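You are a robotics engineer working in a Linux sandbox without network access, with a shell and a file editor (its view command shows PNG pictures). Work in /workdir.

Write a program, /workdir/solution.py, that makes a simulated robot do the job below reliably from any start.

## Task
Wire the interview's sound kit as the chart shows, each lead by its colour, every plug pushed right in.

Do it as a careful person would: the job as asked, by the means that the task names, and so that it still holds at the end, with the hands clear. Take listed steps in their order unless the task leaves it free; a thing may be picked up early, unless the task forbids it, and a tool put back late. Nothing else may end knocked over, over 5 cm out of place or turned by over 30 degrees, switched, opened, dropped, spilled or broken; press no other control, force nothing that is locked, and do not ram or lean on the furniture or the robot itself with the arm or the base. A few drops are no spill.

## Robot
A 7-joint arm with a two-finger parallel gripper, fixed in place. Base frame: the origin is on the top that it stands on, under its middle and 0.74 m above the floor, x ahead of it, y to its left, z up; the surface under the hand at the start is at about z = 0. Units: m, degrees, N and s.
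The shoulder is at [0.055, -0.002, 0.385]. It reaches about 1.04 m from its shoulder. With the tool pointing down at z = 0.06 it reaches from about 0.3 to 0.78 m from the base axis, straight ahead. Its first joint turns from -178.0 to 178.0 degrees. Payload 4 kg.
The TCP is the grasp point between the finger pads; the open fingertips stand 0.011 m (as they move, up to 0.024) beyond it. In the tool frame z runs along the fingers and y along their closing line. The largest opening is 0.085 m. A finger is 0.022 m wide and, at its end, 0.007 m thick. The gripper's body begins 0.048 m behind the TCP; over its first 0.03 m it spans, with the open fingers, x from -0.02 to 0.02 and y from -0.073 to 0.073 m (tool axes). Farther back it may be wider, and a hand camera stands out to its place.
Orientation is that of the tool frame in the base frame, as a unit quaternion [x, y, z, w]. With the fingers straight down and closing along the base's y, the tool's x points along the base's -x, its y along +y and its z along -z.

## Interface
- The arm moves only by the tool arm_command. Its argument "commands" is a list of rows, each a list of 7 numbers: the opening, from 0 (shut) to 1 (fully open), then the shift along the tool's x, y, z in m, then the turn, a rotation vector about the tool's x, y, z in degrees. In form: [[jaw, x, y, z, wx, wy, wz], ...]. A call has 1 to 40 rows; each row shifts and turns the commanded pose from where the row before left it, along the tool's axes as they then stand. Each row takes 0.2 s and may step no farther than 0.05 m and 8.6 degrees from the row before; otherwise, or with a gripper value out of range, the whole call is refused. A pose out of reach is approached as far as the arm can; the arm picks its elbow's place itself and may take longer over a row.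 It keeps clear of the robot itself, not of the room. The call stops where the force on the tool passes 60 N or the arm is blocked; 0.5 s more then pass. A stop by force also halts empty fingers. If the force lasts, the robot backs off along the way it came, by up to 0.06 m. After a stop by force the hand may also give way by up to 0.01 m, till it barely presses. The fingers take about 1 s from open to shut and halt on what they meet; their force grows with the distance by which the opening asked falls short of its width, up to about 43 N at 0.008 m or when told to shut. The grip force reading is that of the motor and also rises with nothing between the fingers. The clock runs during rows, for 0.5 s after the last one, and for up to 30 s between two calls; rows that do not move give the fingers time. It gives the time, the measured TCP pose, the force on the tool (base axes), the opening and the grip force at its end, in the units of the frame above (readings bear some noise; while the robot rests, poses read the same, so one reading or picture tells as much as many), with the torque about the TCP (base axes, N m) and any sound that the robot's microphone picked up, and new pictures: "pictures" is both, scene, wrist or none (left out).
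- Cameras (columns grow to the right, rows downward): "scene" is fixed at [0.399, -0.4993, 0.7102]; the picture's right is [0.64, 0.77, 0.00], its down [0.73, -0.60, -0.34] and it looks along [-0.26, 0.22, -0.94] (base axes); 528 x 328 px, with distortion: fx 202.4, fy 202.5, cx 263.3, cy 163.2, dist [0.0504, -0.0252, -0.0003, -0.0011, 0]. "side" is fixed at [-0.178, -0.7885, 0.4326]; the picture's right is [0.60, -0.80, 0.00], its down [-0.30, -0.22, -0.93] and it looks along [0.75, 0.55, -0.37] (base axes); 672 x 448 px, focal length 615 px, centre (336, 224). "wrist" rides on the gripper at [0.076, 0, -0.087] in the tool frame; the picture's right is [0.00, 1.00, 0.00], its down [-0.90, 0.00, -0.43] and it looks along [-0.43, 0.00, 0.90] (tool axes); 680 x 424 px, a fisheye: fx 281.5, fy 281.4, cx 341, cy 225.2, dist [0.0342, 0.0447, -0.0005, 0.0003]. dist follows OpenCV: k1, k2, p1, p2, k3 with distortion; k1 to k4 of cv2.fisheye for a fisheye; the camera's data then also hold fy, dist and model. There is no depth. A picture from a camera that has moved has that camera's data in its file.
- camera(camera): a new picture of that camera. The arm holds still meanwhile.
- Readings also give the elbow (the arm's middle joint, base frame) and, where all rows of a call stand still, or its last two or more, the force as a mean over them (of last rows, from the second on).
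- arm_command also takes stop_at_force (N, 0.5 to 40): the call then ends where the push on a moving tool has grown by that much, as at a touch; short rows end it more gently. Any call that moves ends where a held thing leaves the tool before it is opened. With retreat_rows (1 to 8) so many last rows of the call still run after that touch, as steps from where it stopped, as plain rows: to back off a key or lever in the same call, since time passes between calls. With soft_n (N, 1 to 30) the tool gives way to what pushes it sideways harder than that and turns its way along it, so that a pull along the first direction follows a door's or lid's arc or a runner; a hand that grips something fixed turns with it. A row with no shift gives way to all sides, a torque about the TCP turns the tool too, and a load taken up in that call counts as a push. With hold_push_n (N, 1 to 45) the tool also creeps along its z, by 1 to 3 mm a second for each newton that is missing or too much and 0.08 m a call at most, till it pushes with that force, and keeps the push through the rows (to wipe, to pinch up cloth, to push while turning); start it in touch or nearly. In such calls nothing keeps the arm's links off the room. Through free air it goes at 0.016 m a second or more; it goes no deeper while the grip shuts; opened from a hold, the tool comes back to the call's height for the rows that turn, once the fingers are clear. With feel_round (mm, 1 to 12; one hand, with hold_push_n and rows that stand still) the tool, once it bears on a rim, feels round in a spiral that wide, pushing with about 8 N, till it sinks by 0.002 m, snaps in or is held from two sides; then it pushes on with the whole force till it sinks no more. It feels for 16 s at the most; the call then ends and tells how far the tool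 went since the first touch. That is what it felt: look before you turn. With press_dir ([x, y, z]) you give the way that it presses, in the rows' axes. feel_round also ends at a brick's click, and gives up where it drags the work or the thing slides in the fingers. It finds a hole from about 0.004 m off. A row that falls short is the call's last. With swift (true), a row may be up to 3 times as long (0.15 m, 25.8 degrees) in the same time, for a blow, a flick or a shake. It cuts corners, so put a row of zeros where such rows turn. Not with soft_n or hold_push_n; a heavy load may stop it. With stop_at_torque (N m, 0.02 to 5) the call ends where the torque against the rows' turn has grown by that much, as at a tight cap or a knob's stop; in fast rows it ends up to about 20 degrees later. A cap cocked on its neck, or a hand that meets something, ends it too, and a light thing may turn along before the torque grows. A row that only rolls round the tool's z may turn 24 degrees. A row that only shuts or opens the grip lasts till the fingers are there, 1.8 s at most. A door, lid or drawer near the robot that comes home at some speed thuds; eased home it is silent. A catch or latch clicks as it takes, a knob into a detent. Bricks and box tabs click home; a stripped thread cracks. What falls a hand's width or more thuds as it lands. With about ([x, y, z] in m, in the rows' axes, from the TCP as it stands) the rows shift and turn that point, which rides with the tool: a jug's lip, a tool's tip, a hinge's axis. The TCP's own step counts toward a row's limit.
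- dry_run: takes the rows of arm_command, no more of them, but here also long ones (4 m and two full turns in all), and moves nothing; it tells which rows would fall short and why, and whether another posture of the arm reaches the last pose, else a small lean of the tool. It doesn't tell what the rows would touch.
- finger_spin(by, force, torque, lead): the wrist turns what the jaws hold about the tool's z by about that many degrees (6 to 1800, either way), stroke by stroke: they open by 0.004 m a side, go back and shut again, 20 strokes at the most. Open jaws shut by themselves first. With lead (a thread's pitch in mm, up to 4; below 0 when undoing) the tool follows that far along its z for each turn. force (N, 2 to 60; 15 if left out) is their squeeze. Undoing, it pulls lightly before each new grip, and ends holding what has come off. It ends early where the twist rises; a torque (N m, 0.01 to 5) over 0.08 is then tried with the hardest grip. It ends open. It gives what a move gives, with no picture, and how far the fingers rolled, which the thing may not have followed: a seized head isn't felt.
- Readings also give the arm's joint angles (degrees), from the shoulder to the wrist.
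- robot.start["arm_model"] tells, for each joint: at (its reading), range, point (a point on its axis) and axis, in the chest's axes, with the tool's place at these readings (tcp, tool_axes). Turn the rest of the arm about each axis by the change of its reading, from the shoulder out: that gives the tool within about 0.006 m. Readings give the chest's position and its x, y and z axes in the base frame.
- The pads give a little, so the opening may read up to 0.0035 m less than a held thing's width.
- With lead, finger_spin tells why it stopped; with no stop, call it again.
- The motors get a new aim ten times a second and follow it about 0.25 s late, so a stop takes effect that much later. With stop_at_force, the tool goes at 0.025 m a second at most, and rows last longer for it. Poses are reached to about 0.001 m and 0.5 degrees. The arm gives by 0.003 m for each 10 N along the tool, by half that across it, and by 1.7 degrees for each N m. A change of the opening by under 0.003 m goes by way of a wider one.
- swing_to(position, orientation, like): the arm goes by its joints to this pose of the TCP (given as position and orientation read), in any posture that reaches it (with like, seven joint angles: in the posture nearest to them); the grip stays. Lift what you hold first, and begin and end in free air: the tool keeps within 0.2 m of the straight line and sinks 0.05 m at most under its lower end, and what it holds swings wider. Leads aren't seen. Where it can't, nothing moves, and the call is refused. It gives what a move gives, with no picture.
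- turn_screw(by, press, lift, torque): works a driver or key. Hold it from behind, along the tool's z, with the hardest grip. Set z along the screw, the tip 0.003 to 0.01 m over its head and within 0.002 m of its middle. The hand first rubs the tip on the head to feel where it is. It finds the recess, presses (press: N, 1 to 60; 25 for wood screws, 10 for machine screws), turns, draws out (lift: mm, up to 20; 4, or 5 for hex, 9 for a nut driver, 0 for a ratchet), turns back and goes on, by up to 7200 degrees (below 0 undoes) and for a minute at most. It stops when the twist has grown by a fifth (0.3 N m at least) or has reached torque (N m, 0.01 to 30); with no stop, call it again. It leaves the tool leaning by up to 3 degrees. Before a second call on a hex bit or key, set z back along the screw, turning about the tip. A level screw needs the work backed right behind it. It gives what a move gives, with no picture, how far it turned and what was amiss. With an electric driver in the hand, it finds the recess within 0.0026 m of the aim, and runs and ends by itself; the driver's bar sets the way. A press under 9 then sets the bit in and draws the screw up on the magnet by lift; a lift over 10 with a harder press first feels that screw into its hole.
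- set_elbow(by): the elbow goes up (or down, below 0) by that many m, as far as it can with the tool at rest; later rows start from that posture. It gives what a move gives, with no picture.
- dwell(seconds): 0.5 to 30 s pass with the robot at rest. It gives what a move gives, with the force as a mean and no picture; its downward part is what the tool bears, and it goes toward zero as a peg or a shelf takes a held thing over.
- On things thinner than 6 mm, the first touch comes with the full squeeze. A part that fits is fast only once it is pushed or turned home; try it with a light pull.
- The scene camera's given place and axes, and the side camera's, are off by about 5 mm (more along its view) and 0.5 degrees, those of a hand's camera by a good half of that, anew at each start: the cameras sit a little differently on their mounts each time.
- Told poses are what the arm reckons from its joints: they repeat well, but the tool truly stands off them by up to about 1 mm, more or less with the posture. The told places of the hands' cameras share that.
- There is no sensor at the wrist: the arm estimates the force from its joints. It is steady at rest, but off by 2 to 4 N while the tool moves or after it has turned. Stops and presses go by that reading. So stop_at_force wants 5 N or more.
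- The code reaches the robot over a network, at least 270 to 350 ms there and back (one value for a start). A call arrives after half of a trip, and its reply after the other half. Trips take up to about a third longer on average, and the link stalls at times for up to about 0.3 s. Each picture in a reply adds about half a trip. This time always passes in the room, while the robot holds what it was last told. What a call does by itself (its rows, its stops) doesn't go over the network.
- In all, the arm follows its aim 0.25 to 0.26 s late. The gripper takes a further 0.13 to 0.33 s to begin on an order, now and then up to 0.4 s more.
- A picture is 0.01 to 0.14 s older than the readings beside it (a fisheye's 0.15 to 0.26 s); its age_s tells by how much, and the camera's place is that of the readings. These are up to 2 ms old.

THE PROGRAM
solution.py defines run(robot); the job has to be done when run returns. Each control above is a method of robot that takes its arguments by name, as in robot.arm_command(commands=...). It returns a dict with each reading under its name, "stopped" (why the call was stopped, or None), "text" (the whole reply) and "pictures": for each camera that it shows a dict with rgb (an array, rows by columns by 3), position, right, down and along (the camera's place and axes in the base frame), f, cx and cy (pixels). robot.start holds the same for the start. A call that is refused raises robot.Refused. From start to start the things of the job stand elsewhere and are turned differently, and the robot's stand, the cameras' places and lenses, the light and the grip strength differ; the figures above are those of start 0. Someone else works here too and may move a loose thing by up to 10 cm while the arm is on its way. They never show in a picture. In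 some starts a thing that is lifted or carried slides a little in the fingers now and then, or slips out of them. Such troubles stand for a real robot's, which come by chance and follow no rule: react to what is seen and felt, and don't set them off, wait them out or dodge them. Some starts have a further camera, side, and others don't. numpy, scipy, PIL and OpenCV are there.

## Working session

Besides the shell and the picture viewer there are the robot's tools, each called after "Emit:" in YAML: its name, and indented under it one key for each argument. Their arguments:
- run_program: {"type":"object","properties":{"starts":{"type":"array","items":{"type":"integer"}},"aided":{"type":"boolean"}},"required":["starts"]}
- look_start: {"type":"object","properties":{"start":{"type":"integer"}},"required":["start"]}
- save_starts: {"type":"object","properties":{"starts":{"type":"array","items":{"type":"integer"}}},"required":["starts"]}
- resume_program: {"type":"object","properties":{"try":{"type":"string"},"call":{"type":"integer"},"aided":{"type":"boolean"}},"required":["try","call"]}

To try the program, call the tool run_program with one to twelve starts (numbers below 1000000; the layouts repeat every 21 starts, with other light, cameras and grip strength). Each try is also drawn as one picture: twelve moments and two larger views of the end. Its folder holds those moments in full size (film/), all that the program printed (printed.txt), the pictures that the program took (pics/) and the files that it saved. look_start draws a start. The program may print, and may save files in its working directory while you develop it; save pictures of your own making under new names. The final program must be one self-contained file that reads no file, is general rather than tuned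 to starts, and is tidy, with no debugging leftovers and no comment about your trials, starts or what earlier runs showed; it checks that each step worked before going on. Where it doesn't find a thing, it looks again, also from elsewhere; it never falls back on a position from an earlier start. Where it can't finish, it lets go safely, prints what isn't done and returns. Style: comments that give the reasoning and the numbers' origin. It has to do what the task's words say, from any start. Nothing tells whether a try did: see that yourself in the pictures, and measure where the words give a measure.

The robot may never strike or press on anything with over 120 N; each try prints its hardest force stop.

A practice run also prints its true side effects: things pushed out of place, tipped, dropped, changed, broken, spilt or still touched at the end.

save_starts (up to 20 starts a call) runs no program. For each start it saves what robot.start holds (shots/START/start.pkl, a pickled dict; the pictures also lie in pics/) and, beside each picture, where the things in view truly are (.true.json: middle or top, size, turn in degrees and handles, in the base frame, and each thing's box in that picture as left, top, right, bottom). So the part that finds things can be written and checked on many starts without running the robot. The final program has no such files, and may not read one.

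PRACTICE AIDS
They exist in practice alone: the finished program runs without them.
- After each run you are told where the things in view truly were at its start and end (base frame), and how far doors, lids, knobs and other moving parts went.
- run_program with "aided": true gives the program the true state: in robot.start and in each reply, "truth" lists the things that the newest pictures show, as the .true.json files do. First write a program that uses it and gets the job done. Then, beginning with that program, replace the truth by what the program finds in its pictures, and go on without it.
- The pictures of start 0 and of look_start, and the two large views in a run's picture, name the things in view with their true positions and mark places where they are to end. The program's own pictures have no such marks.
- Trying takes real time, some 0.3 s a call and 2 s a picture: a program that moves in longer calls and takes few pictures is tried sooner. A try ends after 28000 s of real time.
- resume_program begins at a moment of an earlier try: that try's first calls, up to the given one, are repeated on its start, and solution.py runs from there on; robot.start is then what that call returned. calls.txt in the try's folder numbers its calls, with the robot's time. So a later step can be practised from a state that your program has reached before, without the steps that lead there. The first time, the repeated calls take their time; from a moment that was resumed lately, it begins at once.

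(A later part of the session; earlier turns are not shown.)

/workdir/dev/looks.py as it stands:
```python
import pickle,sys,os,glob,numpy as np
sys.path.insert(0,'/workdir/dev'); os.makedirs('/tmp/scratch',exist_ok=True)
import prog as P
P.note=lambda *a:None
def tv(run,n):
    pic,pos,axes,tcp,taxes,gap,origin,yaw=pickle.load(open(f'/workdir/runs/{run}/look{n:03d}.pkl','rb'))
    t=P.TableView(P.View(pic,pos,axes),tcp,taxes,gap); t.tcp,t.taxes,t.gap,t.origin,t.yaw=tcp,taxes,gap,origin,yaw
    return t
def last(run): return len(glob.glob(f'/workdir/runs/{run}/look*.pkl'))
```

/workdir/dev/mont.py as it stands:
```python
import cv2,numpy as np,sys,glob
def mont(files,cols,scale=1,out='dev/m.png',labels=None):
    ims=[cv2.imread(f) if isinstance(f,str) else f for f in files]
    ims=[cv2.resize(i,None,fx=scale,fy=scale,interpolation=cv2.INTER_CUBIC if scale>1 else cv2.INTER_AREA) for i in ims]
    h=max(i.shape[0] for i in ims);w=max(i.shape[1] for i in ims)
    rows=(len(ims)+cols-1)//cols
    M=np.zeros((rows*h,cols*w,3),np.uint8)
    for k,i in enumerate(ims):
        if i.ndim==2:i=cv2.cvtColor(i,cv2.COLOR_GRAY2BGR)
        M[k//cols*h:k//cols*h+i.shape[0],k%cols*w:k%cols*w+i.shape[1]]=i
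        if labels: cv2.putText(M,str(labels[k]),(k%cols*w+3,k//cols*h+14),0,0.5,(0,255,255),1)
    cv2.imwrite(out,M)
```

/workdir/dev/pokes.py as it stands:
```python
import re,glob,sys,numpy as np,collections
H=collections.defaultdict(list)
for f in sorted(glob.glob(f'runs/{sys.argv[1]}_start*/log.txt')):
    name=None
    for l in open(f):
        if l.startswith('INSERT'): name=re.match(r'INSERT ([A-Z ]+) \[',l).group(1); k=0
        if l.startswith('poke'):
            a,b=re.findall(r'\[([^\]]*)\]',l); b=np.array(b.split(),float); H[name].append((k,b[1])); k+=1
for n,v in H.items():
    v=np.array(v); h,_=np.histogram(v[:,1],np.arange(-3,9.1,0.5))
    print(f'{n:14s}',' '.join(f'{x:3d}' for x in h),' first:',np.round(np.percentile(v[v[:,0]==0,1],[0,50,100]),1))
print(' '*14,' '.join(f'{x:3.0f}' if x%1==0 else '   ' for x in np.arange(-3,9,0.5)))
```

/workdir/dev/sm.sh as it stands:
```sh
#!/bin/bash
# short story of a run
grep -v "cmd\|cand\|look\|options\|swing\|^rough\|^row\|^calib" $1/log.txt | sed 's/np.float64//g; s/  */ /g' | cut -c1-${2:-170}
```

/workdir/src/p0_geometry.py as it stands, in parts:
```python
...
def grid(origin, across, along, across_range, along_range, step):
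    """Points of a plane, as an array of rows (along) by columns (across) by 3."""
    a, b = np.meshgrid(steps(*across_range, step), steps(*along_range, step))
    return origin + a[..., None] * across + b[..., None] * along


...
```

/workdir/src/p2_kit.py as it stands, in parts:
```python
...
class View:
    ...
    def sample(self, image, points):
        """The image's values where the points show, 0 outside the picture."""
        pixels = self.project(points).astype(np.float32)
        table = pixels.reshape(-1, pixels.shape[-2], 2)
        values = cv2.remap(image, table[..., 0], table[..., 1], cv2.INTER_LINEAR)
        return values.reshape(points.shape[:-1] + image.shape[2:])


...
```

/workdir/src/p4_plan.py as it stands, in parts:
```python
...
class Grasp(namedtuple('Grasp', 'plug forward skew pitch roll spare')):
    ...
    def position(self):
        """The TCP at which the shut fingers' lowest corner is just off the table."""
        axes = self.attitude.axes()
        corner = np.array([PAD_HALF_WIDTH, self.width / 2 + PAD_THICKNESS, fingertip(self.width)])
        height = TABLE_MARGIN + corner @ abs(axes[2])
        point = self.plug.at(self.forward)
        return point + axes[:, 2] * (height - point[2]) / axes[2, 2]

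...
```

Emit:
run_program:
  starts: [1,2,4,5,6,7,8,30,10,11,12,13]

```text
start 1: the program ran to its end; ended at 606 s after 293 calls; force stops 0; side effects: none; picture: runs/008_start1/film.png
truly, at the start (base frame, m): red lead middle [0.382, -0.156, 0.003]; red plug middle [0.29, -0.078, 0.007], turned 35.0 degrees; red plug middle [0.339, -0.044, 0.007], turned 35.0 degrees; yellow lead middle [0.453, 0.007, 0.003]; yellow plug middle [0.355, 0.076, 0.007], turned 40.0 degrees; yellow plug middle [0.401, 0.115, 0.007], turned 40.0 degrees; black lead middle [0.587, 0.091, 0.002]; black plug middle [0.486, 0.136, 0.006], turned 50.0 degrees; black plug middle [0.525, 0.182, 0.006], turned 50.0 degrees; blue lead middle [0.707, 0.117, 0.002]; blue plug middle [0.638, 0.206, 0.006], turned 22.0 degrees; blue plug middle [0.694, 0.228, 0.006], turned 22.0 degrees; green lead middle [0.79, 0.353, 0.002]; green plug middle [0.702, 0.424, 0.006], turned 35.0 degrees; green plug middle [0.751, 0.459, 0.006], turned 35.0 degrees
truly, at the end (base frame, m): red lead middle [0.371, 0.008, 0.022]; red plug middle [0.23, 0.018, 0.038], turned 45.0 degrees; red plug middle [0.363, 0.151, 0.038], turned 45.0 degrees; yellow lead middle [0.427, 0.058, 0.019]; yellow plug middle [0.301, 0.088, 0.038], turned 45.0 degrees; yellow plug middle [0.397, 0.185, 0.038], turned 45.0 degrees; black lead middle [0.55, 0.181, 0.021]; black plug middle [0.438, 0.211, 0.038], turned 45.0 degrees; black plug middle [0.534, 0.306, 0.038], turned 42.0 degrees; blue lead middle [0.603, 0.24, 0.02]; blue plug middle [0.47, 0.247, 0.038], turned 45.0 degrees; blue plug middle [0.595, 0.372, 0.038], turned 45.0 degrees; green lead middle [0.741, 0.368, 0.02]; green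 plug middle [0.632, 0.409, 0.038], turned 45.0 degrees; green plug middle [0.702, 0.479, 0.038], turned 45.0 degrees; wiring chart middle [0.268, 0.43, 0.133], turned 43.0 degrees
All ten plugs are home.

start 2: the program ran to its end; ended at 619 s after 294 calls; force stops 0; side effects: none; picture: runs/008_start2/film.png
truly, at the start (base frame, m): red lead middle [0.373, -0.112, 0.003]; red plug middle [0.261, -0.069, 0.007], turned 54.0 degrees; red plug middle [0.295, -0.02, 0.007], turned 54.0 degrees; yellow lead middle [0.433, -0.035, 0.003]; yellow plug middle [0.335, 0.034, 0.007], turned 40.0 degrees; yellow plug middle [0.381, 0.073, 0.007], turned 40.0 degrees; black lead middle [0.601, 0.139, 0.002]; black plug middle [0.514, 0.207, 0.006], turned 36.0 degrees; black plug middle [0.562, 0.242, 0.006], turned 36.0 degrees; blue lead middle [0.684, 0.232, 0.002]; blue plug middle [0.614, 0.32, 0.006], turned 23.0 degrees; blue plug middle [0.669, 0.343, 0.006], turned 23.0 degrees; green lead middle [0.806, 0.386, 0.002]; green plug middle [0.695, 0.396, 0.006], turned 69.0 degrees; green plug middle [0.716, 0.453, 0.006], turned 69.0 degrees
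truly, at the end (base frame, m): red lead middle [0.372, 0.01, 0.021]; red plug middle [0.23, 0.018, 0.038], turned 45.0 degrees; red plug middle [0.363, 0.151, 0.038], turned 45.0 degrees; yellow lead middle [0.427, 0.057, 0.019]; yellow plug middle [0.301, 0.088, 0.038], turned 45.0 degrees; yellow plug middle [0.397, 0.185, 0.038], turned 45.0 degrees; black lead middle [0.557, 0.188, 0.02]; black plug middle [0.438, 0.211, 0.039], turned 45.0 degrees; black plug middle [0.534, 0.307, 0.038], turned 44.0 degrees; blue lead middle [0.602, 0.238, 0.022]; blue plug middle [0.47, 0.247, 0.038], turned 45.0 degrees; blue plug middle [0.595, 0.372, 0.038], turned 45.0 degrees; green lead middle [0.741, 0.369, 0.02]; green plug middle [0.632, 0.409, 0.038], turned 45.0 degrees; green plug middle [0.702, 0.479, 0.038], turned 45.0 degrees; wiring chart middle [0.263, 0.436, 0.133], turned 44.0 degrees
All ten plugs are home.

start 4: the program ran to its end; ended at 681 s after 329 calls; force stops 0; side effects: none; picture: runs/008_start4/film.png
truly, at the start (base frame, m): red lead middle [0.407, -0.12, 0.003]; red plug middle [0.288, -0.103, 0.007], turned 67.0 degrees; red plug middle [0.311, -0.048, 0.007], turned 67.0 degrees; yellow lead middle [0.536, -0.009, 0.003]; yellow plug middle [0.438, 0.061, 0.007], turned 40.0 degrees; yellow plug middle [0.484, 0.1, 0.007], turned 40.0 degrees; black lead middle [0.668, 0.161, 0.002]; black plug middle [0.558, 0.155, 0.006], turned 75.0 degrees; black plug middle [0.572, 0.214, 0.006], turned 77.0 degrees; blue lead middle [0.72, 0.139, 0.004]; blue plug middle [0.662, 0.236, 0.007], turned 20.0 degrees; blue plug middle [0.719, 0.25, 0.006], turned 15.0 degrees; green lead middle [0.829, 0.31, 0.002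]; green plug middle [0.755, 0.394, 0.006], turned 26.0 degrees; green plug middle [0.809, 0.42, 0.006], turned 26.0 degrees; wiring chart middle [0.315, 0.4, 0.133], turned 43.0 degrees
truly, at the end (base frame, m): red lead middle [0.407, -0.026, 0.021]; red plug middle [0.265, -0.018, 0.038], turned 45.0 degrees; red plug middle [0.398, 0.115, 0.038], turned 45.0 degrees; yellow lead middle [0.463, 0.023, 0.019]; yellow plug middle [0.336, 0.053, 0.038], turned 45.0 degrees; yellow plug middle [0.432, 0.149, 0.038], turned 45.0 degrees; black lead middle [0.592, 0.152, 0.019]; black plug middle [0.473, 0.176, 0.038], turned 45.0 degrees; black plug middle [0.569, 0.272, 0.038], turned 45.0 degrees; blue lead middle [0.639, 0.204, 0.022]; blue plug middle [0.506, 0.211, 0.038], turned 45.0 degrees; blue plug middle [0.631, 0.336, 0.038], turned 45.0 degrees; green lead middle [0.777, 0.334, 0.019]; green plug middle [0.668, 0.373, 0.038], turned 45.0 degrees; green plug middle [0.738, 0.443, 0.037], turned 45.0 degrees; wiring chart middle [0.315, 0.4, 0.133], turned 43.0 degrees
All ten plugs are home.

start 5: the program ran to its end; ended at 610 s after 293 calls; force stops 0; side effects: none; picture: runs/008_start5/film.png
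truly, at the start (base frame, m): red lead middle [0.475, -0.095, 0.003]; red plug middle [0.359, -0.065, 0.007], turned 61.0 degrees; red plug middle [0.388, -0.013, 0.007], turned 61.0 degrees; yellow lead middle [0.53, 0.014, 0.003]; yellow plug middle [0.43, 0.081, 0.007], turned 42.0 degrees; yellow plug middle [0.475, 0.121, 0.007], turned 42.0 degrees; black lead middle [0.653, 0.154, 0.002]; black plug middle [0.545, 0.175, 0.006], turned 63.0 degrees; black plug middle [0.572, 0.228, 0.006], turned 63.0 degrees; blue lead middle [0.74, 0.251, 0.006]; blue plug middle [0.629, 0.254, 0.006], turned 71.0 degrees; blue plug middle [0.648, 0.311, 0.006], turned 71.0 degrees; green lead middle [0.808, 0.187, 0.002]; green plug middle [0.741, 0.277, 0.006], turned 21.0 degrees; green plug middle [0.797, 0.298, 0.006], turned 21.0 degrees
truly, at the end (base frame, m): red lead middle [0.37, 0.009, 0.019]; red plug middle [0.23, 0.018, 0.038], turned 45.0 degrees; red plug middle [0.363, 0.151, 0.038], turned 45.0 degrees; yellow lead middle [0.434, 0.067, 0.021]; yellow plug middle [0.301, 0.088, 0.038], turned 45.0 degrees; yellow plug middle [0.397, 0.185, 0.038], turned 45.0 degrees; black lead middle [0.556, 0.187, 0.02]; black plug middle [0.438, 0.211, 0.038], turned 45.0 degrees; black plug middle [0.534, 0.307, 0.038], turned 44.0 degrees; blue lead middle [0.605, 0.241, 0.024]; blue plug middle [0.47, 0.247, 0.038], turned 45.0 degrees; blue plug middle [0.595, 0.372, 0.038], turned 45.0 degrees; green lead middle [0.742, 0.369, 0.02]; green plug middle [0.632, 0.409, 0.038], turned 45.0 degrees; green plug middle [0.702, 0.479, 0.038], turned 45.0 degrees; wiring chart middle [0.248, 0.415, 0.133], turned 47.0 degrees
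All ten plugs are home.

start 6: the program ran to its end; ended at 695 s after 328 calls; force stops 0; side effects: none; picture: runs/008_start6/film.png
truly, at the start (base frame, m): red lead middle [0.393, -0.08, 0.003]; red plug middle [0.287, -0.023, 0.007], turned 47.0 degrees; red plug middle [0.328, 0.021, 0.007], turned 47.0 degrees; yellow lead middle [0.512, -0.006, 0.003]; yellow plug middle [0.406, 0.048, 0.007], turned 52.0 degrees; yellow plug middle [0.445, 0.092, 0.007], turned 44.0 degrees; black lead middle [0.607, 0.032, 0.002]; black plug middle [0.526, 0.093, 0.006], turned 34.0 degrees; black plug middle [0.568, 0.145, 0.006], turned 26.0 degrees; blue lead middle [0.753, 0.189, 0.002]; blue plug middle [0.647, 0.226, 0.006], turned 55.0 degrees; blue plug middle [0.682, 0.275, 0.006], turned 55.0 degrees; green lead middle [0.79, 0.33, 0.002]; green plug middle [0.678, 0.345, 0.006], turned 67.0 degrees; green plug middle [0.702, 0.4, 0.006], turned 67.0 degrees; wiring chart middle [0.275, 0.442, 0.133], turned 44.0 degrees
truly, at the end (base frame, m): red lead middle [0.37, 0.009, 0.018]; red plug middle [0.23, 0.018, 0.038], turned 45.0 degrees; red plug middle [0.363, 0.151, 0.038], turned 45.0 degrees; yellow lead middle [0.432, 0.069, 0.02]; yellow plug middle [0.301, 0.088, 0.038], turned 45.0 degrees; yellow plug middle [0.397, 0.185, 0.038], turned 45.0 degrees; black lead middle [0.556, 0.187, 0.019]; black plug middle [0.438, 0.211, 0.038], turned 45.0 degrees; black plug middle [0.534, 0.307, 0.038], turned 44.0 degrees; blue lead middle [0.608, 0.245, 0.022]; blue plug middle [0.471, 0.247, 0.038], turned 46.0 degrees; blue plug middle [0.595, 0.372, 0.038], turned 45.0 degrees; green lead middle [0.741, 0.369, 0.02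]; green plug middle [0.632, 0.409, 0.038], turned 45.0 degrees; green plug middle [0.702, 0.479, 0.038], turned 45.0 degrees; wiring chart middle [0.275, 0.442, 0.133], turned 44.0 degrees
All ten plugs are home.

start 7: the program ran to its end; ended at 1012 s after 497 calls; force stops 0; side effects: none; picture: runs/008_start7/film.png
truly, at the start (base frame, m): red lead middle [0.479, -0.19, 0.002]; red plug middle [0.404, -0.096, 0.007], turned 24.0 degrees; red plug middle [0.458, -0.072, 0.007], turned 24.0 degrees; yellow lead middle [0.507, -0.063, 0.003]; yellow plug middle [0.4, -0.004, 0.007], turned 43.0 degrees; yellow plug middle [0.444, 0.037, 0.007], turned 43.0 degrees; black lead middle [0.638, 0.105, 0.002]; black plug middle [0.529, 0.118, 0.006], turned 68.0 degrees; black plug middle [0.551, 0.173, 0.006], turned 68.0 degrees; blue lead middle [0.732, 0.2, 0.002]; blue plug middle [0.622, 0.223, 0.006], turned 63.0 degrees; blue plug middle [0.649, 0.276, 0.006], turned 63.0 degrees; green lead middle [0.793, 0.298, 0.002]; green plug middle [0.686, 0.33, 0.006], turned 58.0 degrees; green plug middle [0.718, 0.381, 0.006], turned 58.0 degrees; wiring chart middle [0.258, 0.351, 0.133], turned 45.0 degrees
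truly, at the end (base frame, m): red lead middle [0.406, -0.027, 0.022]; red plug middle [0.265, -0.018, 0.038], turned 45.0 degrees; red plug middle [0.398, 0.115, 0.038], turned 45.0 degrees; yellow lead middle [0.466, 0.026, 0.018]; yellow plug middle [0.336, 0.053, 0.038], turned 45.0 degrees; yellow plug middle [0.432, 0.149, 0.038], turned 45.0 degrees; black lead middle [0.591, 0.151, 0.02]; black plug middle [0.473, 0.176, 0.038], turned 44.0 degrees; black plug middle [0.569, 0.272, 0.039], turned 43.0 degrees; blue lead middle [0.638, 0.203, 0.022]; blue plug middle [0.506, 0.211, 0.038], turned 45.0 degrees; blue plug middle [0.631, 0.336, 0.038], turned 44.0 degrees; green lead middle [0.745, 0.292, 0.012]; green plug middle [0.668, 0.373, 0.038], turned 44.0 degrees; green plug middle [0.701, 0.384, 0.006], turned 45.0 degrees
Not done: green into SPEAKER IN.

start 8: the program ran to its end; ended at 531 s after 257 calls; force stops 0; side effects: none; picture: runs/008_start8/film.png
truly, at the start (base frame, m): red lead middle [0.431, -0.058, 0.004]; red plug middle [0.314, -0.047, 0.007], turned 73.0 degrees; red plug middle [0.322, -0.012, 0.007], turned 78.0 degrees; yellow lead middle [0.474, 0.006, 0.003]; yellow plug middle [0.387, 0.09, 0.007], turned 35.0 degrees; yellow plug middle [0.439, 0.121, 0.007], turned 31.0 degrees; black lead middle [0.624, 0.13, 0.002]; black plug middle [0.527, 0.182, 0.006], turned 46.0 degrees; black plug middle [0.568, 0.225, 0.006], turned 46.0 degrees; blue lead middle [0.663, 0.213, 0.002]; blue plug middle [0.583, 0.292, 0.006], turned 30.0 degrees; blue plug middle [0.635, 0.322, 0.006], turned 30.0 degrees; green lead middle [0.805, 0.284, 0.002]; green plug middle [0.714, 0.351, 0.006], turned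 38.0 degrees; green plug middle [0.762, 0.388, 0.006], turned 38.0 degrees; wiring chart middle [0.262, 0.41, 0.133], turned 46.0 degrees
truly, at the end (base frame, m): red lead middle [0.371, 0.009, 0.021]; red plug middle [0.23, 0.018, 0.038], turned 45.0 degrees; red plug middle [0.363, 0.151, 0.038], turned 45.0 degrees; yellow lead middle [0.428, 0.059, 0.019]; yellow plug middle [0.301, 0.088, 0.038], turned 45.0 degrees; yellow plug middle [0.397, 0.185, 0.038], turned 45.0 degrees; black lead middle [0.555, 0.185, 0.018]; black plug middle [0.438, 0.211, 0.039], turned 45.0 degrees; black plug middle [0.534, 0.307, 0.037], turned 43.0 degrees; blue lead middle [0.603, 0.239, 0.021]; blue plug middle [0.47, 0.247, 0.038], turned 45.0 degrees; blue plug middle [0.595, 0.372, 0.038], turned 45.0 degrees; green lead middle [0.741, 0.368, 0.02]; green plug middle [0.632, 0.408, 0.038], turned 44.0 degrees; green plug middle [0.702, 0.479, 0.038], turned 45.0 degrees; wiring chart middle [0.262, 0.41, 0.133], turned 46.0 degrees
All ten plugs are home.

start 30: the program ran to its end; ended at 1097 s after 522 calls; force stops 0; side effects: none; picture: runs/008_start30/film.png
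truly, at the start (base frame, m): red lead middle [0.504, -0.158, 0.004]; red plug middle [0.383, -0.153, 0.007], turned 75.0 degrees; red plug middle [0.4, -0.102, 0.007], turned 73.0 degrees; yellow lead middle [0.544, -0.113, 0.003]; yellow plug middle [0.441, -0.056, 0.007], turned 46.0 degrees; yellow plug middle [0.476, -0.014, 0.007], turned 48.0 degrees; black lead middle [0.651, 0.057, 0.004]; black plug middle [0.536, 0.06, 0.006], turned 74.0 degrees; black plug middle [0.566, 0.128, 0.007], turned 68.0 degrees; blue lead middle [0.655, 0.073, 0.005]; blue plug middle [0.602, 0.176, 0.006], turned 13.0 degrees; blue plug middle [0.669, 0.182, 0.006], turned 6.0 degrees; green lead middle [0.82, 0.231, 0.002]; green plug middle [0.711, 0.258, 0.006], turned 61.0 degrees; green plug middle [0.741, 0.311, 0.006], turned 61.0 degrees; wiring chart middle [0.349, 0.367, 0.133], turned 47.0 degrees
truly, at the end (base frame, m): red lead middle [0.442, -0.06, 0.02]; red plug middle [0.301, -0.053, 0.038], turned 45.0 degrees; red plug middle [0.433, 0.08, 0.038], turned 45.0 degrees; yellow lead middle [0.498, -0.013, 0.019]; yellow plug middle [0.371, 0.018, 0.038], turned 45.0 degrees; yellow plug middle [0.467, 0.114, 0.038], turned 45.0 degrees; black lead middle [0.627, 0.116, 0.02]; black plug middle [0.509, 0.14, 0.038], turned 44.0 degrees; black plug middle [0.605, 0.236, 0.039], turned 44.0 degrees; blue lead middle [0.662, 0.17, 0.019]; blue plug middle [0.541, 0.176, 0.038], turned 45.0 degrees; blue plug middle [0.666, 0.301, 0.038], turned 45.0 degrees; green lead middle [0.829, 0.27, 0.023]; green plug middle [0.773, 0.408, 0.038], turned 44.0 degrees; green plug middle [0.724, 0.176, 0.008], turned -84.0 degrees; wiring chart middle [0.349, 0.367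, 0.133], turned 47.0 degrees
Not done: green into RECORDER OUT.

start 10: the program ran to its end; ended at 621 s after 292 calls; force stops 0; side effects: none; picture: runs/008_start10/film.png
truly, at the start (base frame, m): red lead middle [0.444, -0.071, 0.003]; red plug middle [0.321, -0.071, 0.007], turned 77.0 degrees; red plug middle [0.343, -0.014, 0.007], turned 76.0 degrees; yellow lead middle [0.549, -0.08, 0.004]; yellow plug middle [0.492, 0.026, 0.007], turned 18.0 degrees; yellow plug middle [0.55, 0.04, 0.007], turned 11.0 degrees; black lead middle [0.629, 0.118, 0.002]; black plug middle [0.541, 0.185, 0.006], turned 37.0 degrees; black plug middle [0.589, 0.221, 0.006], turned 37.0 degrees; blue lead middle [0.732, 0.1, 0.002]; blue plug middle [0.657, 0.184, 0.006], turned 26.0 degrees; blue plug middle [0.711, 0.21, 0.006], turned 26.0 degrees; green lead middle [0.908, 0.257, 0.002]; green plug middle [0.796, 0.269, 0.006], turned 68.0 degrees; green plug middle [0.819, 0.325, 0.006], turned 68.0 degrees; wiring chart middle [0.284, 0.372, 0.133], turned 46.0 degrees
truly, at the end (base frame, m): red lead middle [0.406, -0.027, 0.021]; red plug middle [0.265, -0.018, 0.038], turned 45.0 degrees; red plug middle [0.398, 0.115, 0.038], turned 45.0 degrees; yellow lead middle [0.463, 0.023, 0.019]; yellow plug middle [0.336, 0.053, 0.038], turned 45.0 degrees; yellow plug middle [0.432, 0.149, 0.038], turned 45.0 degrees; black lead middle [0.591, 0.151, 0.02]; black plug middle [0.473, 0.176, 0.038], turned 45.0 degrees; black plug middle [0.569, 0.272, 0.038], turned 44.0 degrees; blue lead middle [0.639, 0.204, 0.022]; blue plug middle [0.506, 0.211, 0.038], turned 45.0 degrees; blue plug middle [0.631, 0.336, 0.038], turned 45.0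 degrees; green lead middle [0.776, 0.333, 0.02]; green plug middle [0.667, 0.373, 0.038], turned 45.0 degrees; green plug middle [0.737, 0.443, 0.038], turned 44.0 degrees; wiring chart middle [0.284, 0.372, 0.133], turned 46.0 degrees
All ten plugs are home.

start 11: the program ran to its end; ended at 855 s after 398 calls; force stops 0; side effects: none; picture: runs/008_start11/film.png
truly, at the start (base frame, m): red lead middle [0.43, -0.082, 0.003]; red plug middle [0.311, -0.068, 0.007], turned 68.0 degrees; red plug middle [0.333, -0.012, 0.007], turned 68.0 degrees; yellow lead middle [0.59, -0.053, 0.003]; yellow plug middle [0.487, 0.008, 0.007], turned 45.0 degrees; yellow plug middle [0.529, 0.05, 0.007], turned 45.0 degrees; black lead middle [0.552, 0.063, 0.002]; black plug middle [0.442, 0.098, 0.006], turned 34.0 degrees; black plug middle [0.492, 0.132, 0.006], turned 34.0 degrees; blue lead middle [0.753, 0.126, 0.002]; blue plug middle [0.678, 0.21, 0.006], turned 26.0 degrees; blue plug middle [0.732, 0.236, 0.006], turned 26.0 degrees; green lead middle [0.831, 0.36, 0.002]; green plug middle [0.719, 0.352, 0.006], turned 79.0 degrees; green plug middle [0.731, 0.411, 0.006], turned 79.0 degrees
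truly, at the end (base frame, m): red lead middle [0.405, -0.027, 0.02]; red plug middle [0.265, -0.018, 0.038], turned 45.0 degrees; red plug middle [0.398, 0.115, 0.038], turned 45.0 degrees; yellow lead middle [0.479, 0.08, 0.03]; yellow plug middle [0.336, 0.053, 0.038], turned 46.0 degrees; yellow plug middle [0.432, 0.149, 0.038], turned 46.0 degrees; black lead middle [0.562, 0.158, 0.023]; black plug middle [0.569, 0.272, 0.038], turned 45.0 degrees; black plug middle [0.473, 0.176, 0.038], turned 45.0 degrees; blue lead middle [0.638, 0.204, 0.018]; blue plug middle [0.506, 0.211, 0.038], turned 45.0 degrees; blue plug middle [0.631, 0.336, 0.038], turned 45.0 degrees; green lead middle [0.776, 0.332, 0.02]; green plug middle [0.667, 0.373, 0.038], turned 45.0 degrees; green plug middle [0.737, 0.443, 0.038], turned 44.0 degrees; wiring chart middle [0.274, 0.364, 0.133], turned 46.0 degrees
All ten plugs are home.

start 12: the program ran to its end; ended at 619 s after 293 calls; force stops 0; side effects: none; picture: runs/008_start12/film.png
truly, at the start (base frame, m): red lead middle [0.364, -0.097, 0.003]; red plug middle [0.274, -0.017, 0.007], turned 34.0 degrees; red plug middle [0.323, 0.016, 0.007], turned 34.0 degrees; yellow lead middle [0.46, 0.006, 0.003]; yellow plug middle [0.377, 0.092, 0.007], turned 29.0 degrees; yellow plug middle [0.43, 0.122, 0.007], turned 29.0 degrees; black lead middle [0.592, 0.063, 0.002]; black plug middle [0.526, 0.151, 0.006], turned 21.0 degrees; black plug middle [0.582, 0.172, 0.006], turned 21.0 degrees; blue lead middle [0.684, 0.252, 0.003]; blue plug middle [0.576, 0.282, 0.006], turned 57.0 degrees; blue plug middle [0.607, 0.333, 0.006], turned 60.0 degrees; green lead middle [0.739, 0.24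, 0.003]; green plug middle [0.687, 0.339, 0.007], turned 12.0 degrees; green plug middle [0.745, 0.353, 0.006], turned 13.0 degrees; wiring chart middle [0.257, 0.411, 0.133], turned 45.0 degrees
truly, at the end (base frame, m): red lead middle [0.37, 0.008, 0.021]; red plug middle [0.23, 0.018, 0.038], turned 45.0 degrees; red plug middle [0.363, 0.151, 0.038], turned 45.0 degrees; yellow lead middle [0.428, 0.059, 0.019]; yellow plug middle [0.301, 0.088, 0.038], turned 45.0 degrees; yellow plug middle [0.397, 0.185, 0.038], turned 45.0 degrees; black lead middle [0.557, 0.188, 0.02]; black plug middle [0.438, 0.211, 0.038], turned 45.0 degrees; black plug middle [0.534, 0.307, 0.039], turned 45.0 degrees; blue lead middle [0.614, 0.26, 0.025]; blue plug middle [0.47, 0.247, 0.038], turned 45.0 degrees; blue plug middle [0.595, 0.372, 0.038], turned 45.0 degrees; green lead middle [0.715, 0.355, 0.021]; green plug middle [0.632, 0.409, 0.038], turned 45.0 degrees; green plug middle [0.702, 0.479, 0.038], turned 45.0 degrees; wiring chart middle [0.257, 0.411, 0.133], turned 45.0 degrees
All ten plugs are home.

start 13: the program ran to its end; ended at 614 s after 294 calls; force stops 0; side effects: none; picture: runs/008_start13/film.png
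truly, at the start (base frame, m): red lead middle [0.361, -0.09, 0.003]; red plug middle [0.253, -0.037, 0.007], turned 49.0 degrees; red plug middle [0.292, 0.008, 0.007], turned 49.0 degrees; yellow lead middle [0.454, -0.066, 0.003]; yellow plug middle [0.39, 0.035, 0.007], turned 18.0 degrees; yellow plug middle [0.447, 0.054, 0.007], turned 18.0 degrees; black lead middle [0.565, 0.048, 0.002]; black plug middle [0.467, 0.098, 0.006], turned 47.0 degrees; black plug middle [0.508, 0.142, 0.006], turned 47.0 degrees; blue lead middle [0.614, 0.161, 0.002]; blue plug middle [0.529, 0.234, 0.006], turned 33.0 degrees; blue plug middle [0.579, 0.267, 0.006], turned 33.0 degrees; green lead middle [0.762, 0.244, 0.002]; green plug middle [0.681, 0.322, 0.006], turned 31.0 degrees; green plug middle [0.733, 0.352, 0.006], turned 31.0 degrees
truly, at the end (base frame, m): red lead middle [0.372, 0.01, 0.021]; red plug middle [0.23, 0.018, 0.038], turned 45.0 degrees; red plug middle [0.363, 0.151, 0.038], turned 45.0 degrees; yellow lead middle [0.428, 0.058, 0.019]; yellow plug middle [0.301, 0.088, 0.038], turned 45.0 degrees; yellow plug middle [0.397, 0.185, 0.038], turned 45.0 degrees; black lead middle [0.558, 0.188, 0.02]; black plug middle [0.438, 0.211, 0.038], turned 45.0 degrees; black plug middle [0.534, 0.307, 0.038], turned 45.0 degrees; blue lead middle [0.602, 0.239, 0.02]; blue plug middle [0.47, 0.247, 0.038], turned 45.0 degrees; blue plug middle [0.595, 0.372, 0.038], turned 44.0 degrees; green lead middle [0.742, 0.369, 0.02]; green plug middle [0.632, 0.409, 0.038], turned 45.0 degrees; green plug middle [0.702, 0.479, 0.038], turned 45.0 degrees; wiring chart middle [0.285, 0.433, 0.133], turned 43.0 degrees
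All ten plugs are home.
```

```bash
cd /workdir; for s in 7 30; do echo "=== $s"; dev/sm.sh runs/008_start$s 200 | grep -E "^(SCENE|SHIFT|INSERT|FAILED|hover|grip)" | tail -42 | cut -c1-150; done
```

```text
=== 7
grip 0.0075 0.0008 [ 0.5834 0.3014 -0.6998]
SCENE [('green', 323, -48, 2)]
SHIFT green 2.41 [ 0.3228 -0.0479 0.006 ] (-0.016, -35, 44, 8, 0.003) -> [ 0.3028 -0.095 0.006 ] 0.0
hover 0.0631 [ 1.2585 -0.2859 0. ] -6.0984 [ 0.1168 -0.4533 -0.1892]
grip 0.012 0.0103 [-1.1368 1.9746 0.1277]
SCENE [('green', 331, -32, -1)]
SHIFT green 3.25 [ 0.3311 -0.0321 0.006 ] (-0.075, 35, -12, 0, 0.003) -> [ 0.3011 -0.095 0.006 ] 0.0
hover 1.0 [ 9.1422 -0.2092 0. ] -9.9513 [-0.2225 0.675 -1.9325]
SCENE [('green', 331, -33, -1)]
SHIFT green 4.75 [ 0.3309 -0.0327 0.006 ] (-0.075, 35, -12, 0, 0.003) -> [ 0.3009 -0.095 0.006 ] 0.0
hover 1.0 [7.1026 2.4656 0. ] -7.2413 [ 0.124 -0.1827 0.2675]
SCENE [('green', 331, -33, -2)]
SHIFT green 5.25 [ 0.3311 -0.0328 0.006 ] (-0.075, 35, -12, 0, 0.003) -> [ 0.3011 -0.095 0.006 ] 0.0
hover 1.0 [4.5179 0.0911 0. ] -4.349 [-0.0598 0.0021 -0.9325]
SCENE [('green', 331, -33, -1)]
SHIFT green 5.75 [ 0.3307 -0.0331 0.006 ] (-0.075, 35, -12, 0, 0.003) -> [ 0.3007 -0.095 0.006 ] 0.0
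hover 1.0 [5.2407 0.1005 0. ] -4.9648 [ 0.3068 0.1475 -0.2325]
SCENE [('green', 331, -32, -1)]
SHIFT green 6.25 [ 0.3308 -0.0324 0.006 ] (-0.075, 35, -12, 0, 0.003) -> [ 0.3008 -0.095 0.006 ] 0.0
hover 1.0 [23.3996 -5.5071 0. ] -27.8381 [-0.7251 0.495 -3.4325]
SCENE [('green', 330, -33, -1)]
SHIFT green 6.75 [ 0.3303 -0.0328 0.006 ] (-0.075, 35, -12, 0, 0.003) -> [ 0.3003 -0.095 0.006 ] 0.0
hover 1.0 [3.6308 1.7056 0. ] -2.7935 [0.0969 0.6988 0.0675]
SCENE [('green', 332, -32, -2)]
SHIFT green 7.25 [ 0.3316 -0.0323 0.006 ] (-0.075, 35, -12, 0, 0.003) -> [ 0.3016 -0.095 0.006 ] 0.0
hover 1.0 [1.0496 1.3998 0. ] -0.7847 [ 0.5744 -0.8094 0.5675]
SCENE [('green', 331, -33, -2)]
SHIFT green 7.75 [ 0.3314 -0.0328 0.006 ] (-0.075, 35, -12, 0, 0.003) -> [ 0.3014 -0.095 0.006 ] 0.0
hover 1.0 [ 21.7947 -11.5929 0. ] -30.3155 [-0.1354 -1.1678 -0.8325]
SCENE [('green', 331, -32, -1)]
SHIFT green 8.25 [ 0.3308 -0.0323 0.006 ] (-0.075, 35, -12, 0, 0.003) -> [ 0.3008 -0.095 0.006 ] 0.0
hover 1.0 [12.1528 2.9639 0. ] -12.4731 [ 0.0875 -0.8716 1.5675]
SCENE [('green', 331, -33, -2)]
SHIFT green 8.75 [ 0.3314 -0.0329 0.006 ] (-0.075, 35, -12, 0, 0.003) -> [ 0.3014 -0.095 0.006 ] 0.0
hover 1.0 [10.8037 -0.0394 0. ] -12.2041 [ 0.1995 -0.55 -1.1325]
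SCENE [('green', 331, -32, -2)]
SHIFT green 8.19 [ 0.3309 -0.032 0.006 ] (-0.058, -35, 32, 0, 0.003) -> [ 0.2809 -0.085 0.006 ] 0.0
hover 1.0 [1.6032 3.3467 0. ] -1.8891 [ 0.378 -0.3779 -0.4655]
SCENE [('green', 331, -33, -2)]
SHIFT green 9.15 [ 0.3313 -0.0327 0.006 ] (-0.043, 0, 8, 14, 0.003) -> [ 0.3013 -0.095 0.006 ] 0.0
hover 0.0726 [-0.6412 -0.1394 0. ] 0.3139 [0.2199 0.1209 0.2469]
grip 0.0075 0.0 [ 0.5787 -0.339 1.6896]
=== 30
grip 0.0075 0.0071 [0.1281 0.1078 0.5457]
SCENE [('black', 129, -73, -27), ('green', 214, -119, 43)]
INSERT BATTERY POWER [ 0.1289 -0.0726 0.006 ] (-0.016, 0, 12, 0, 0.004)
hover 0.0438 [-0.1907 -0.8498 0. ] 0.0283 [ 0.2539 -1.5252 0.83 ]
grip 0.012 0.0115 [ 0.8406 -0.3338 0.4374]
SCENE [('green', 214, -119, 43)]
SHIFT green 1.68 [ 0.2145 -0.1192 0.006 ] (-0.028, 0, 0, 0, 0.003) -> [ 0.2445 -0.115 0.006 ] 0.0
hover 0.088 [ 0.4269 -0.568 0. ] -0.6935 [-0.3148 0.2228 -2.9 ]
grip 0.012 0.012 [0.0008 0.1024 1.3 ]
SCENE [('green', 238, -119, 49)]
SHIFT green 2.8 [ 0.2377 -0.1195 0.006 ] (-0.058, 0, -12, 0, 0.003) -> [ 0.2677 -0.105 0.006 ] 0.0
hover 0.0818 [-0.6204 -1.8162 0. ] -2.6375 [0.3117 0.2095 0.2675]
grip 0.004 0.0021 [ 0.266 -0.3564 0.7749]
SCENE [('green', 319, -78, 88)]
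SHIFT green 3.7 [ 0.3191 -0.0781 0.006 ] (-0.016, 0, -12, 0, 0.003) -> [ 0.2091 -0.075 0.006 ] 37.8307
hover 0.1247 [-1.3954 -0.6508 0. ] -7.202 [-0.6553 0.8512 -0.97 ]
grip 0.012 0.0115 [-0.2389 0.451 0.8374]
SCENE [('green', 208, -76, 52)]
SHIFT green 4.1 [ 0.2075 -0.076 0.006 ] (-0.028, 0, 8, 0, 0.003) -> [ 0.2075 -0.135 0.006 ] 1.6708
hover 0.1237 [-1.0704 1.4453 0. ] -6.9599 [-0.5449 1.548 -1.5107]
grip 0.012 0.0115 [0.6287 0.4864 0.8027]
SCENE [('green', 202, -144, 51)]
SHIFT green 4.58 [ 0.2025 -0.144 0.006 ] (-0.016, 0, 0, 0, 0.003) -> [ 0.2325 -0.145 0.006 ] 0.9656
hover 0.0863 [-0.1982 -0.6544 0. ] -0.4166 [ 0.7899 -2.105 -0.3 ]
grip 0.012 0.012 [-0.3519 0.0543 1.2 ]
SCENE [('green', 228, -144, 53)]
SHIFT green 5.08 [ 0.2281 -0.1437 0.006 ] (-0.016, 0, 0, 0, 0.003) -> [ 0.2481 -0.125 0.006 ] 2.8358
hover 0.1229 [-0.1499 -0.5192 0. ] -1.9725 [ 0.0745 -0.475 -0.7 ]
grip 0.012 0.0115 [-0.2136 -0.3001 1.1 ]
SCENE []
SCENE [('green', 281, -103, 94)]
SHIFT green 5.7 [ 0.281 -0.1034 0.006 ] (-0.016, 0, -12, 0, 0.003) -> [ 0.191 -0.085 0.006] 44.3436
hover 0.1346 [-0.3697 -0.8793 0. ] -1.421 [0.0936 0.5223 0.03 ]
grip 0.012 0.012 [ 0.4022 -0.9399 0.8374]
SCENE [('green', 190, -86, 53)]
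SHIFT green 5.78 [ 0.1898 -0.0863 0.006 ] (-0.075, 0, 0, 0, 0.003) -> [ 0.2198 -0.115 0.006 ] 2.5579
hover 0.1038 [ 0.0852 -2.1285 0. ] -5.7253 [ 0.218 -0.8077 -0.6595]
grip 0.004 0.0 [2.996 0.9535 4.0405]
SCENE [('green', 190, -88, 49)]
SHIFT green 6.88 [ 0.1896 -0.0878 0.006 ] (-0.043, 0, 0, 0, 0.003) -> [ 0.2296 -0.115 0.006 ] 0.0
hover 0.0721 [-2.3825 -1.5968 0. ] -0.2104 [ 0.5815 0.2229 -0.7565]
grip 0.0075 0.0071 [0.5213 0.6674 0.6435]
```

```bash
cd /workdir && for d in runs/008_*; do echo "$d ins $(grep -c ^INSERT $d/log.txt) fail $(grep -c ^FAILED $d/log.txt) shift $(grep -c ^SHIFT $d/log.txt) pokes $(grep -c ^poke $d/log.txt) pull $(grep -c ^pull $d/log.txt) short: $(grep ^inspect $d/log.txt | awk '{printf "%.1f ", $NF}')"; done; python3 dev/pokes.py 008
```

```text
runs/008_start1 ins 10 fail 0 shift 2 pokes 10 pull 0 short: 0.3 0.9 0.5 0.1 -0.3 -0.3 -0.1 -0.5 -0.9 -1.3 
runs/008_start10 ins 10 fail 0 shift 2 pokes 10 pull 0 short: 0.7 0.7 0.5 0.7 0.5 0.3 0.5 0.1 -0.1 -0.5 
runs/008_start11 ins 11 fail 1 shift 7 pokes 10 pull 0 short: 0.9 0.9 0.5 0.7 0.1 0.5 0.5 0.5 0.1 -0.1 
runs/008_start12 ins 10 fail 0 shift 2 pokes 10 pull 0 short: 0.5 0.5 0.1 0.3 -0.3 -0.1 0.5 0.5 0.5 0.5 
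runs/008_start13 ins 10 fail 0 shift 2 pokes 10 pull 0 short: 0.3 0.7 0.1 0.1 -0.3 -0.3 -0.3 0.3 -0.1 -0.5 
runs/008_start2 ins 10 fail 0 shift 2 pokes 10 pull 0 short: 1.1 1.1 0.9 1.1 0.5 0.5 0.9 1.1 0.9 1.1 
runs/008_start30 ins 9 fail 0 shift 16 pokes 9 pull 0 short: 
runs/008_start4 ins 10 fail 0 shift 4 pokes 10 pull 0 short: 0.5 0.9 0.7 0.7 0.3 0.7 0.7 0.1 -0.5 0.1 
runs/008_start5 ins 10 fail 0 shift 2 pokes 10 pull 0 short: 0.7 1.1 1.1 1.5 1.3 0.9 1.1 0.7 0.7 0.3 
runs/008_start6 ins 10 fail 0 shift 4 pokes 10 pull 0 short: 0.7 0.1 0.5 0.7 0.7 0.7 0.3 -0.1 0.1 0.1 
runs/008_start7 ins 9 fail 0 shift 17 pokes 9 pull 0 short: 
runs/008_start8 ins 10 fail 0 shift 0 pokes 10 pull 0 short: 0.1 0.9 0.1 0.5 0.3 0.5 1.1 -0.1 -0.3 -0.5 
MIXER POWER      0   0   0   0   0   0   0   0   0   0   0   0   0   0   3   4   4   1   0   0   0   0   0   0  first: [4.1 4.9 5.6]
BATTERY POWER    0   0   0   0   0   0   0   0   0   0   0   0   0   1   4   6   1   0   0   0   0   0   0   0  first: [3.7 4.5 5.1]
GUEST OUT        0   0   0   0   0   0   0   0   0   0   0   0   0   0   0   0   0   0   0   0   0   0   0   0  first: [10.5 10.9 11.2]
MIXER MIC B      0   0   0   0   0   0   0   0   0   0   0   0   0   0   0   0   0   0   0   0   0   0   0   0  first: [10.4 10.9 11.1]
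RECORDER IN      0   0   0   0   0   0   0   0   0   0   0   0   0   0   0   0   0   0   0   1   4   6   1   0  first: [6.6 7.5 8. ]
HOST OUT         0   0   0   0   0   0   0   0   0   0   0   0   0   0   0   0   0   0   0   0   0   0   0   0  first: [10.4 10.6 11. ]
MIXER MIC A      0   0   0   0   0   0   0   0   0   0   0   0   0   0   0   0   0   0   0   0   0   0   0   0  first: [10.4 10.7 11. ]
RECORDER OUT     0   0   0   0   0   0   0   0   0   0   0   0   0   0   0   0   0   0   0   5   3   2   1   0  first: [6.8 7.2 8. ]
MIXER OUT        0   0   0   0   0   0   0   0   0   0   0   0   0   0   0   0   0   0   0   0   3   5   4   0  first: [7.1 7.6 8.3]
SPEAKER IN       0   0   0   0   0   0   0   0   0   0   0   0   0   0   0   0   0   1   4   2   3   1   0   0  first: [5.8 6.9 7.7]
                -3      -2      -1       0       1       2       3       4       5       6       7       8    
```

```bash
cd /workdir && cat > dev/story.sh <<'E'
#!/bin/bash
# one line per step: look number, scene, action, result
awk '/^   look/{n=$2} /^SCENE/{printf "\n#%s %s\n     ", n, $0} /^(SHIFT|INSERT|FAILED)/{printf "%s ", $0} /^hover/{printf "| h %.2f ", $2} /^grip/{printf "| g %s/%s ", $3, $2}' runs/$1/log.txt | sed "s/np.float64//g; s/  */ /g; s/'//g; s/SCENE //; s/green/G/g; s/black/K/g; s/blue/B/g; s/yellow/Y/g; s/red/R/g; s/, / /g; s/ 0.00[67] *\]/]/g"; echo
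E
chmod +x dev/story.sh; dev/story.sh 008_start7 | head -32; dev/story.sh 008_start30 | head -36
cat > dev/top.py <<'E'
"""top.py RUN look1,look2,..  [x0 x1]: rectified top views of the surveys that end with these looks"""
from looks import *
from mont import mont
import cv2
def topview(T,x0,x1,step=.0006):
    pts=P.grid(.006*P.UP,P.X,-P.Y,(x0,x1),(-.03,.3),step)
    near=np.argmin([abs(pts[...,0]-t.view.position[0]) for t in T],0)
    im=np.zeros(pts.shape,np.uint8)
    for i,t in enumerate(T): im[near==i]=t.view.sample(t.view.rgb,pts)[near==i]
    return np.ascontiguousarray(im[...,::-1])
if __name__=='__main__':
    run=sys.argv[1]; ns=list(map(int,sys.argv[2].split(','))); x0,x1=map(float,sys.argv[3:5]) if len(sys.argv)>3 else (-.35,.5)
    ims=[topview([tv(run,i) for i in range(n-4,n+1)],x0,x1,(x1-x0)/(500 if x1-x0<.6 else 780)) for n in ns]
    mont(ims,3 if x1-x0<.6 else 2,1,'/tmp/scratch/top.png',[str(n) for n in ns])
E
```

```text
#5 [(R -165 -189 -21) (R -221 -168 -20) (Y -96 -103 -2) (Y -155 -101 -2) (K 21 -96 23) (K 77 -72 23) (B 220 -70 18) (B 163 -89 18) (G 342 -46 12) (G 284 -59 12)]
 INSERT MIXER POWER [ 0.0215 -0.0959] (-0.016 0 12 0 0.004) | h 0.04 | g 0.012/0.012 
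#13 [(R -165 -189 -21) (R -221 -168 -20) (Y -95 -103 -2) (Y -155 -101 -2) (K 86 -54 -5) (B 163 -89 18) (B 220 -71 18) (G 284 -58 12) (G 342 -46 12)]
 INSERT RECORDER IN [ 0.2202 -0.0711] (-0.016 0 12 0 0.004) | h 0.03 | g 0.012/0.012 
#21 [(R -165 -189 -21) (R -221 -168 -20) (Y -155 -101 -2) (Y -96 -103 -2) (K 85 -54 -5) (B 157 -84 26) (G 342 -46 12) (G 284 -58 12)]
 INSERT HOST OUT [-0.2215 -0.1677] (-0.016 0 12 0 0.004) | h 0.02 | g 0.0139/0.014 
#29 [(R -170 -177 -70) (Y -155 -101 -2) (Y -95 -103 -2) (K 86 -54 -4) (B 158 -85 26) (G 342 -46 12) (G 284 -58 12)]
 INSERT GUEST OUT [-0.1546 -0.1009] (-0.016 0 12 0 0.004) | h 0.01 | g 0.0139/0.014 
#37 [(R -171 -225 -107) (Y -83 -63 -14) (K 86 -54 -5) (B 158 -85 26) (G 343 -46 12) (G 284 -58 12)]
 INSERT MIXER MIC B [-0.0832 -0.0625] (-0.016 0 12 0 0.004) | h 0.01 | g 0.0137/0.014 
#45 [(R -171 -225 -108) (K 86 -54 -6) (B 157 -85 25) (G 343 -46 12) (G 284 -58 12)]
 INSERT MIXER MIC A [-0.1706 -0.2255] (-0.016 0 12 0 0.004) | h 0.02 | g 0.0137/0.014 
#53 [(K 86 -54 -4) (B 158 -84 26) (G 342 -46 12) (G 284 -58 12)]
 INSERT RECORDER OUT [ 0.2838 -0.0581] (-0.016 0 12 8 0.004) | h 0.09 | g 0.012/0.012 
#61 [(K 85 -54 -4) (B 157 -84 26) (G 345 -41 10)]
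 SHIFT B 0.0 [ 0.1573 -0.0844] (-0.016 0 8 0 0.003) -> [ 0.1873 -0.105] 0.0 | h 0.03 | g 0.0115/0.012 
#67 [(K 85 -54 -5) (B 185 -99 13) (G 345 -41 10)]
 INSERT BATTERY POWER [ 0.0854 -0.0537] (-0.016 0 12 0 0.004) | h 0.03 | g 0.0115/0.012 
#75 [(B 185 -99 14) (G 345 -41 10)]
 INSERT MIXER OUT [ 0.1846 -0.099] (-0.016 0 12 0 0.004) | h 0.02 | g 0.0115/0.012 
#83 [(G 345 -41 10)]
 SHIFT G 0.7 [ 0.3448 -0.0411] (-0.043 0 -12 8 0.003) -> [ 0.3048 -0.095] 0.0 | h 0.08 | g 0.0072/0.0075 
#89 [(G 339 -61 -11)]
 SHIFT G 1.17 [ 0.3387 -0.0607] (-0.028 0 8 19 0.003) -> [ 0.3087 -0.095] 0.0 | h 0.07 | g 0.0103/0.012 
#95 [(G 340 -63 -13)]
 SHIFT G 1.77 [ 0.3397 -0.0626] (-0.043 0 20 14 0.003) -> [ 0.2897 -0.095] 0.0 | h 0.08 | g 0.0008/0.0075 
#101 [(G 323 -48 2)]
 SHIFT G 2.41 [ 0.3228 -0.0479] (-0.016 -35 44 8 0.003) -> [ 0.3028 -0.095] 0.0 | h 0.06 | g 0.0103/0.012 
#107 [(G 331 -32 -1)]
 SHIFT G 3.25 [ 0.3311 -0.0321] (-0.075 35 -12 0 0.003) -> [ 0.3011 -0.095] 0.0 | h 1.00 
#113 [(G 331 -33 -1)]

#5 [(R -268 -143 31) (R -220 -119 28) (Y -108 -111 3) (Y -163 -117 1) (K -14 -92 29) (K 56 -64 23) (B 165 -101 -38) (B 114 -58 -31) (G 251 -78 16) (G 309 -62 15)]
 INSERT GUEST OUT [-0.163 -0.1169] (-0.016 0 12 0 0.004) | h 0.01 | g 0.0141/0.014 
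#13 [(R -248 -83 44) (R -271 -141 38) (Y -90 -47 8) (K -13 -92 29) (K 56 -64 23) (B 165 -101 -38) (B 114 -58 -32) (G 251 -78 16) (G 309 -62 15)]
 INSERT MIXER POWER [-0.013 -0.0922] (-0.016 0 12 0 0.004) | h 0.02 | g 0.012/0.012 
#21 [(R -249 -83 44) (R -272 -141 38) (Y -90 -47 7) (K 65 -52 13) (B 167 -102 -37) (B 115 -59 -31) (G 251 -78 15) (G 309 -62 15)]
 INSERT MIXER MIC B [-0.0904 -0.0471] (-0.016 0 12 0 0.004) | h 0.01 | g 0.0141/0.014 
#29 [(R -270 -140 49) (R -237 -90 53) (K 65 -52 13) (B 167 -102 -37) (B 115 -58 -31) (G 252 -78 15) (G 309 -62 15)]
 INSERT MIXER MIC A [-0.2375 -0.0903] (-0.016 0 12 0 0.004) | h 0.02 | g 0.0141/0.014 
#37 [(R -267 -139 65) (K 64 -52 13) (B 167 -102 -37) (B 115 -58 -31) (G 251 -78 15) (G 309 -62 15)]
 INSERT HOST OUT [-0.2672 -0.1388] (-0.016 0 12 0 0.004) | h 0.02 | g 0.0137/0.014 
#45 [(K 65 -52 13) (B 116 -58 -31) (B 167 -102 -38) (G 252 -78 15) (G 310 -62 15)]
 SHIFT K 0.0 [ 0.0652 -0.0519] (-0.016 0 8 0 0.003) -> [ 0.0252 -0.095] 0.0 | h 0.02 | g 0.0115/0.012 
#51 [(K 58 -57 -10) (B 167 -102 -37) (B 115 -58 -32) (G 251 -78 16) (G 309 -62 15)]
 SHIFT K 0.6 [ 0.0576 -0.0566] (-0.028 0 8 0 0.003) -> [ 0.0276 -0.095] 0.0 | h 0.02 | g 0.0115/0.012 
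#57 [(K 60 -60 -12) (B 166 -102 -37) (B 115 -58 -31) (G 251 -78 16) (G 309 -62 15)]
 INSERT MIXER OUT [ 0.1149 -0.0583] (-0.016 0 12 0 0.004) | h 0.02 | g 0.012/0.012 
#65 [(K 60 -61 -13) (B 172 -99 -38) (G 251 -78 16) (G 309 -62 15)]
 SHIFT G 0.28 [ 0.3087 -0.0618] (-0.016 0 0 8 0.003) -> [ 0.2187 -0.125] 0.0 | h 0.07 | g 0.0115/0.012 
#71 [(K 61 -60 -12) (B 172 -99 -38) (G 218 -124 9) (G 246 -115 -19)]
 INSERT SPEAKER IN [ 0.2456 -0.1147] (-0.016 0 12 4 0.004) | h 0.09 | g 0.012/0.012 
#79 [(K 60 -60 -13) (B 172 -99 -38) (G 285 -126 92)]
 INSERT RECORDER IN [ 0.1718 -0.0995] (-0.016 0 12 0 0.004) | h 0.03 | g 0.0115/0.012 
#87 [(K 61 -59 -13) (G 285 -127 92)]
 SHIFT G 0.2 [ 0.2853 -0.1266] (-0.016 0 -12 0 0.003) -> [ 0.1753 -0.075] 42.4496 | h 0.13 | g 0.012/0.012 
#93 [(K 61 -58 -13) (G 179 -78 59)]
 SHIFT G 0.82 [ 0.1793 -0.0784] (-0.043 0 8 0 0.003) -> [ 0.1893 -0.135] 8.5818 | h 0.08 | g 0.0071/0.0075 
#99 [(K 61 -58 -13) (G 185 -135 68)]
 SHIFT G 1.0 [ 0.1849 -0.1349] (-0.016 0 8 0 0.003) -> [ 0.2149 -0.115] 18.2146 | h 0.17 | g 0.012/0.012 
#105 [(K 61 -58 -13) (G 215 -119 43)]
 SHIFT K 1.3 [ 0.0612 -0.0583] (-0.043 0 8 0 0.003) -> [ 0.1212 -0.075] 0.0 | h 0.04 | g 0.0071/0.0075 
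#111 [(K 129 -73 -27) (G 214 -119 43)]
 INSERT BATTERY POWER [ 0.1289 -0.0726] (-0.016 0 12 0 0.004) | h 0.04 | g 0.0115/0.012 
#119 [(G 214 -119 43)]
 SHIFT G 1.68 [ 0.2145 -0.1192] (-0.028 0 0 0 0.003) -> [ 0.2445 -0.115] 0.0 | h 0.09 | g 0.012/0.012 
#125 [(G 238 -119 49)]
```

```bash
cd /workdir/dev && python3 top.py 008_start7 53,61,83,89,101,107 0.1 0.5 && cp /tmp/scratch/top.png /tmp/scratch/a.png && python3 top.py 008_start30 65,71,79,93,105,125 0.05 0.5
```

```text
(no output)
```

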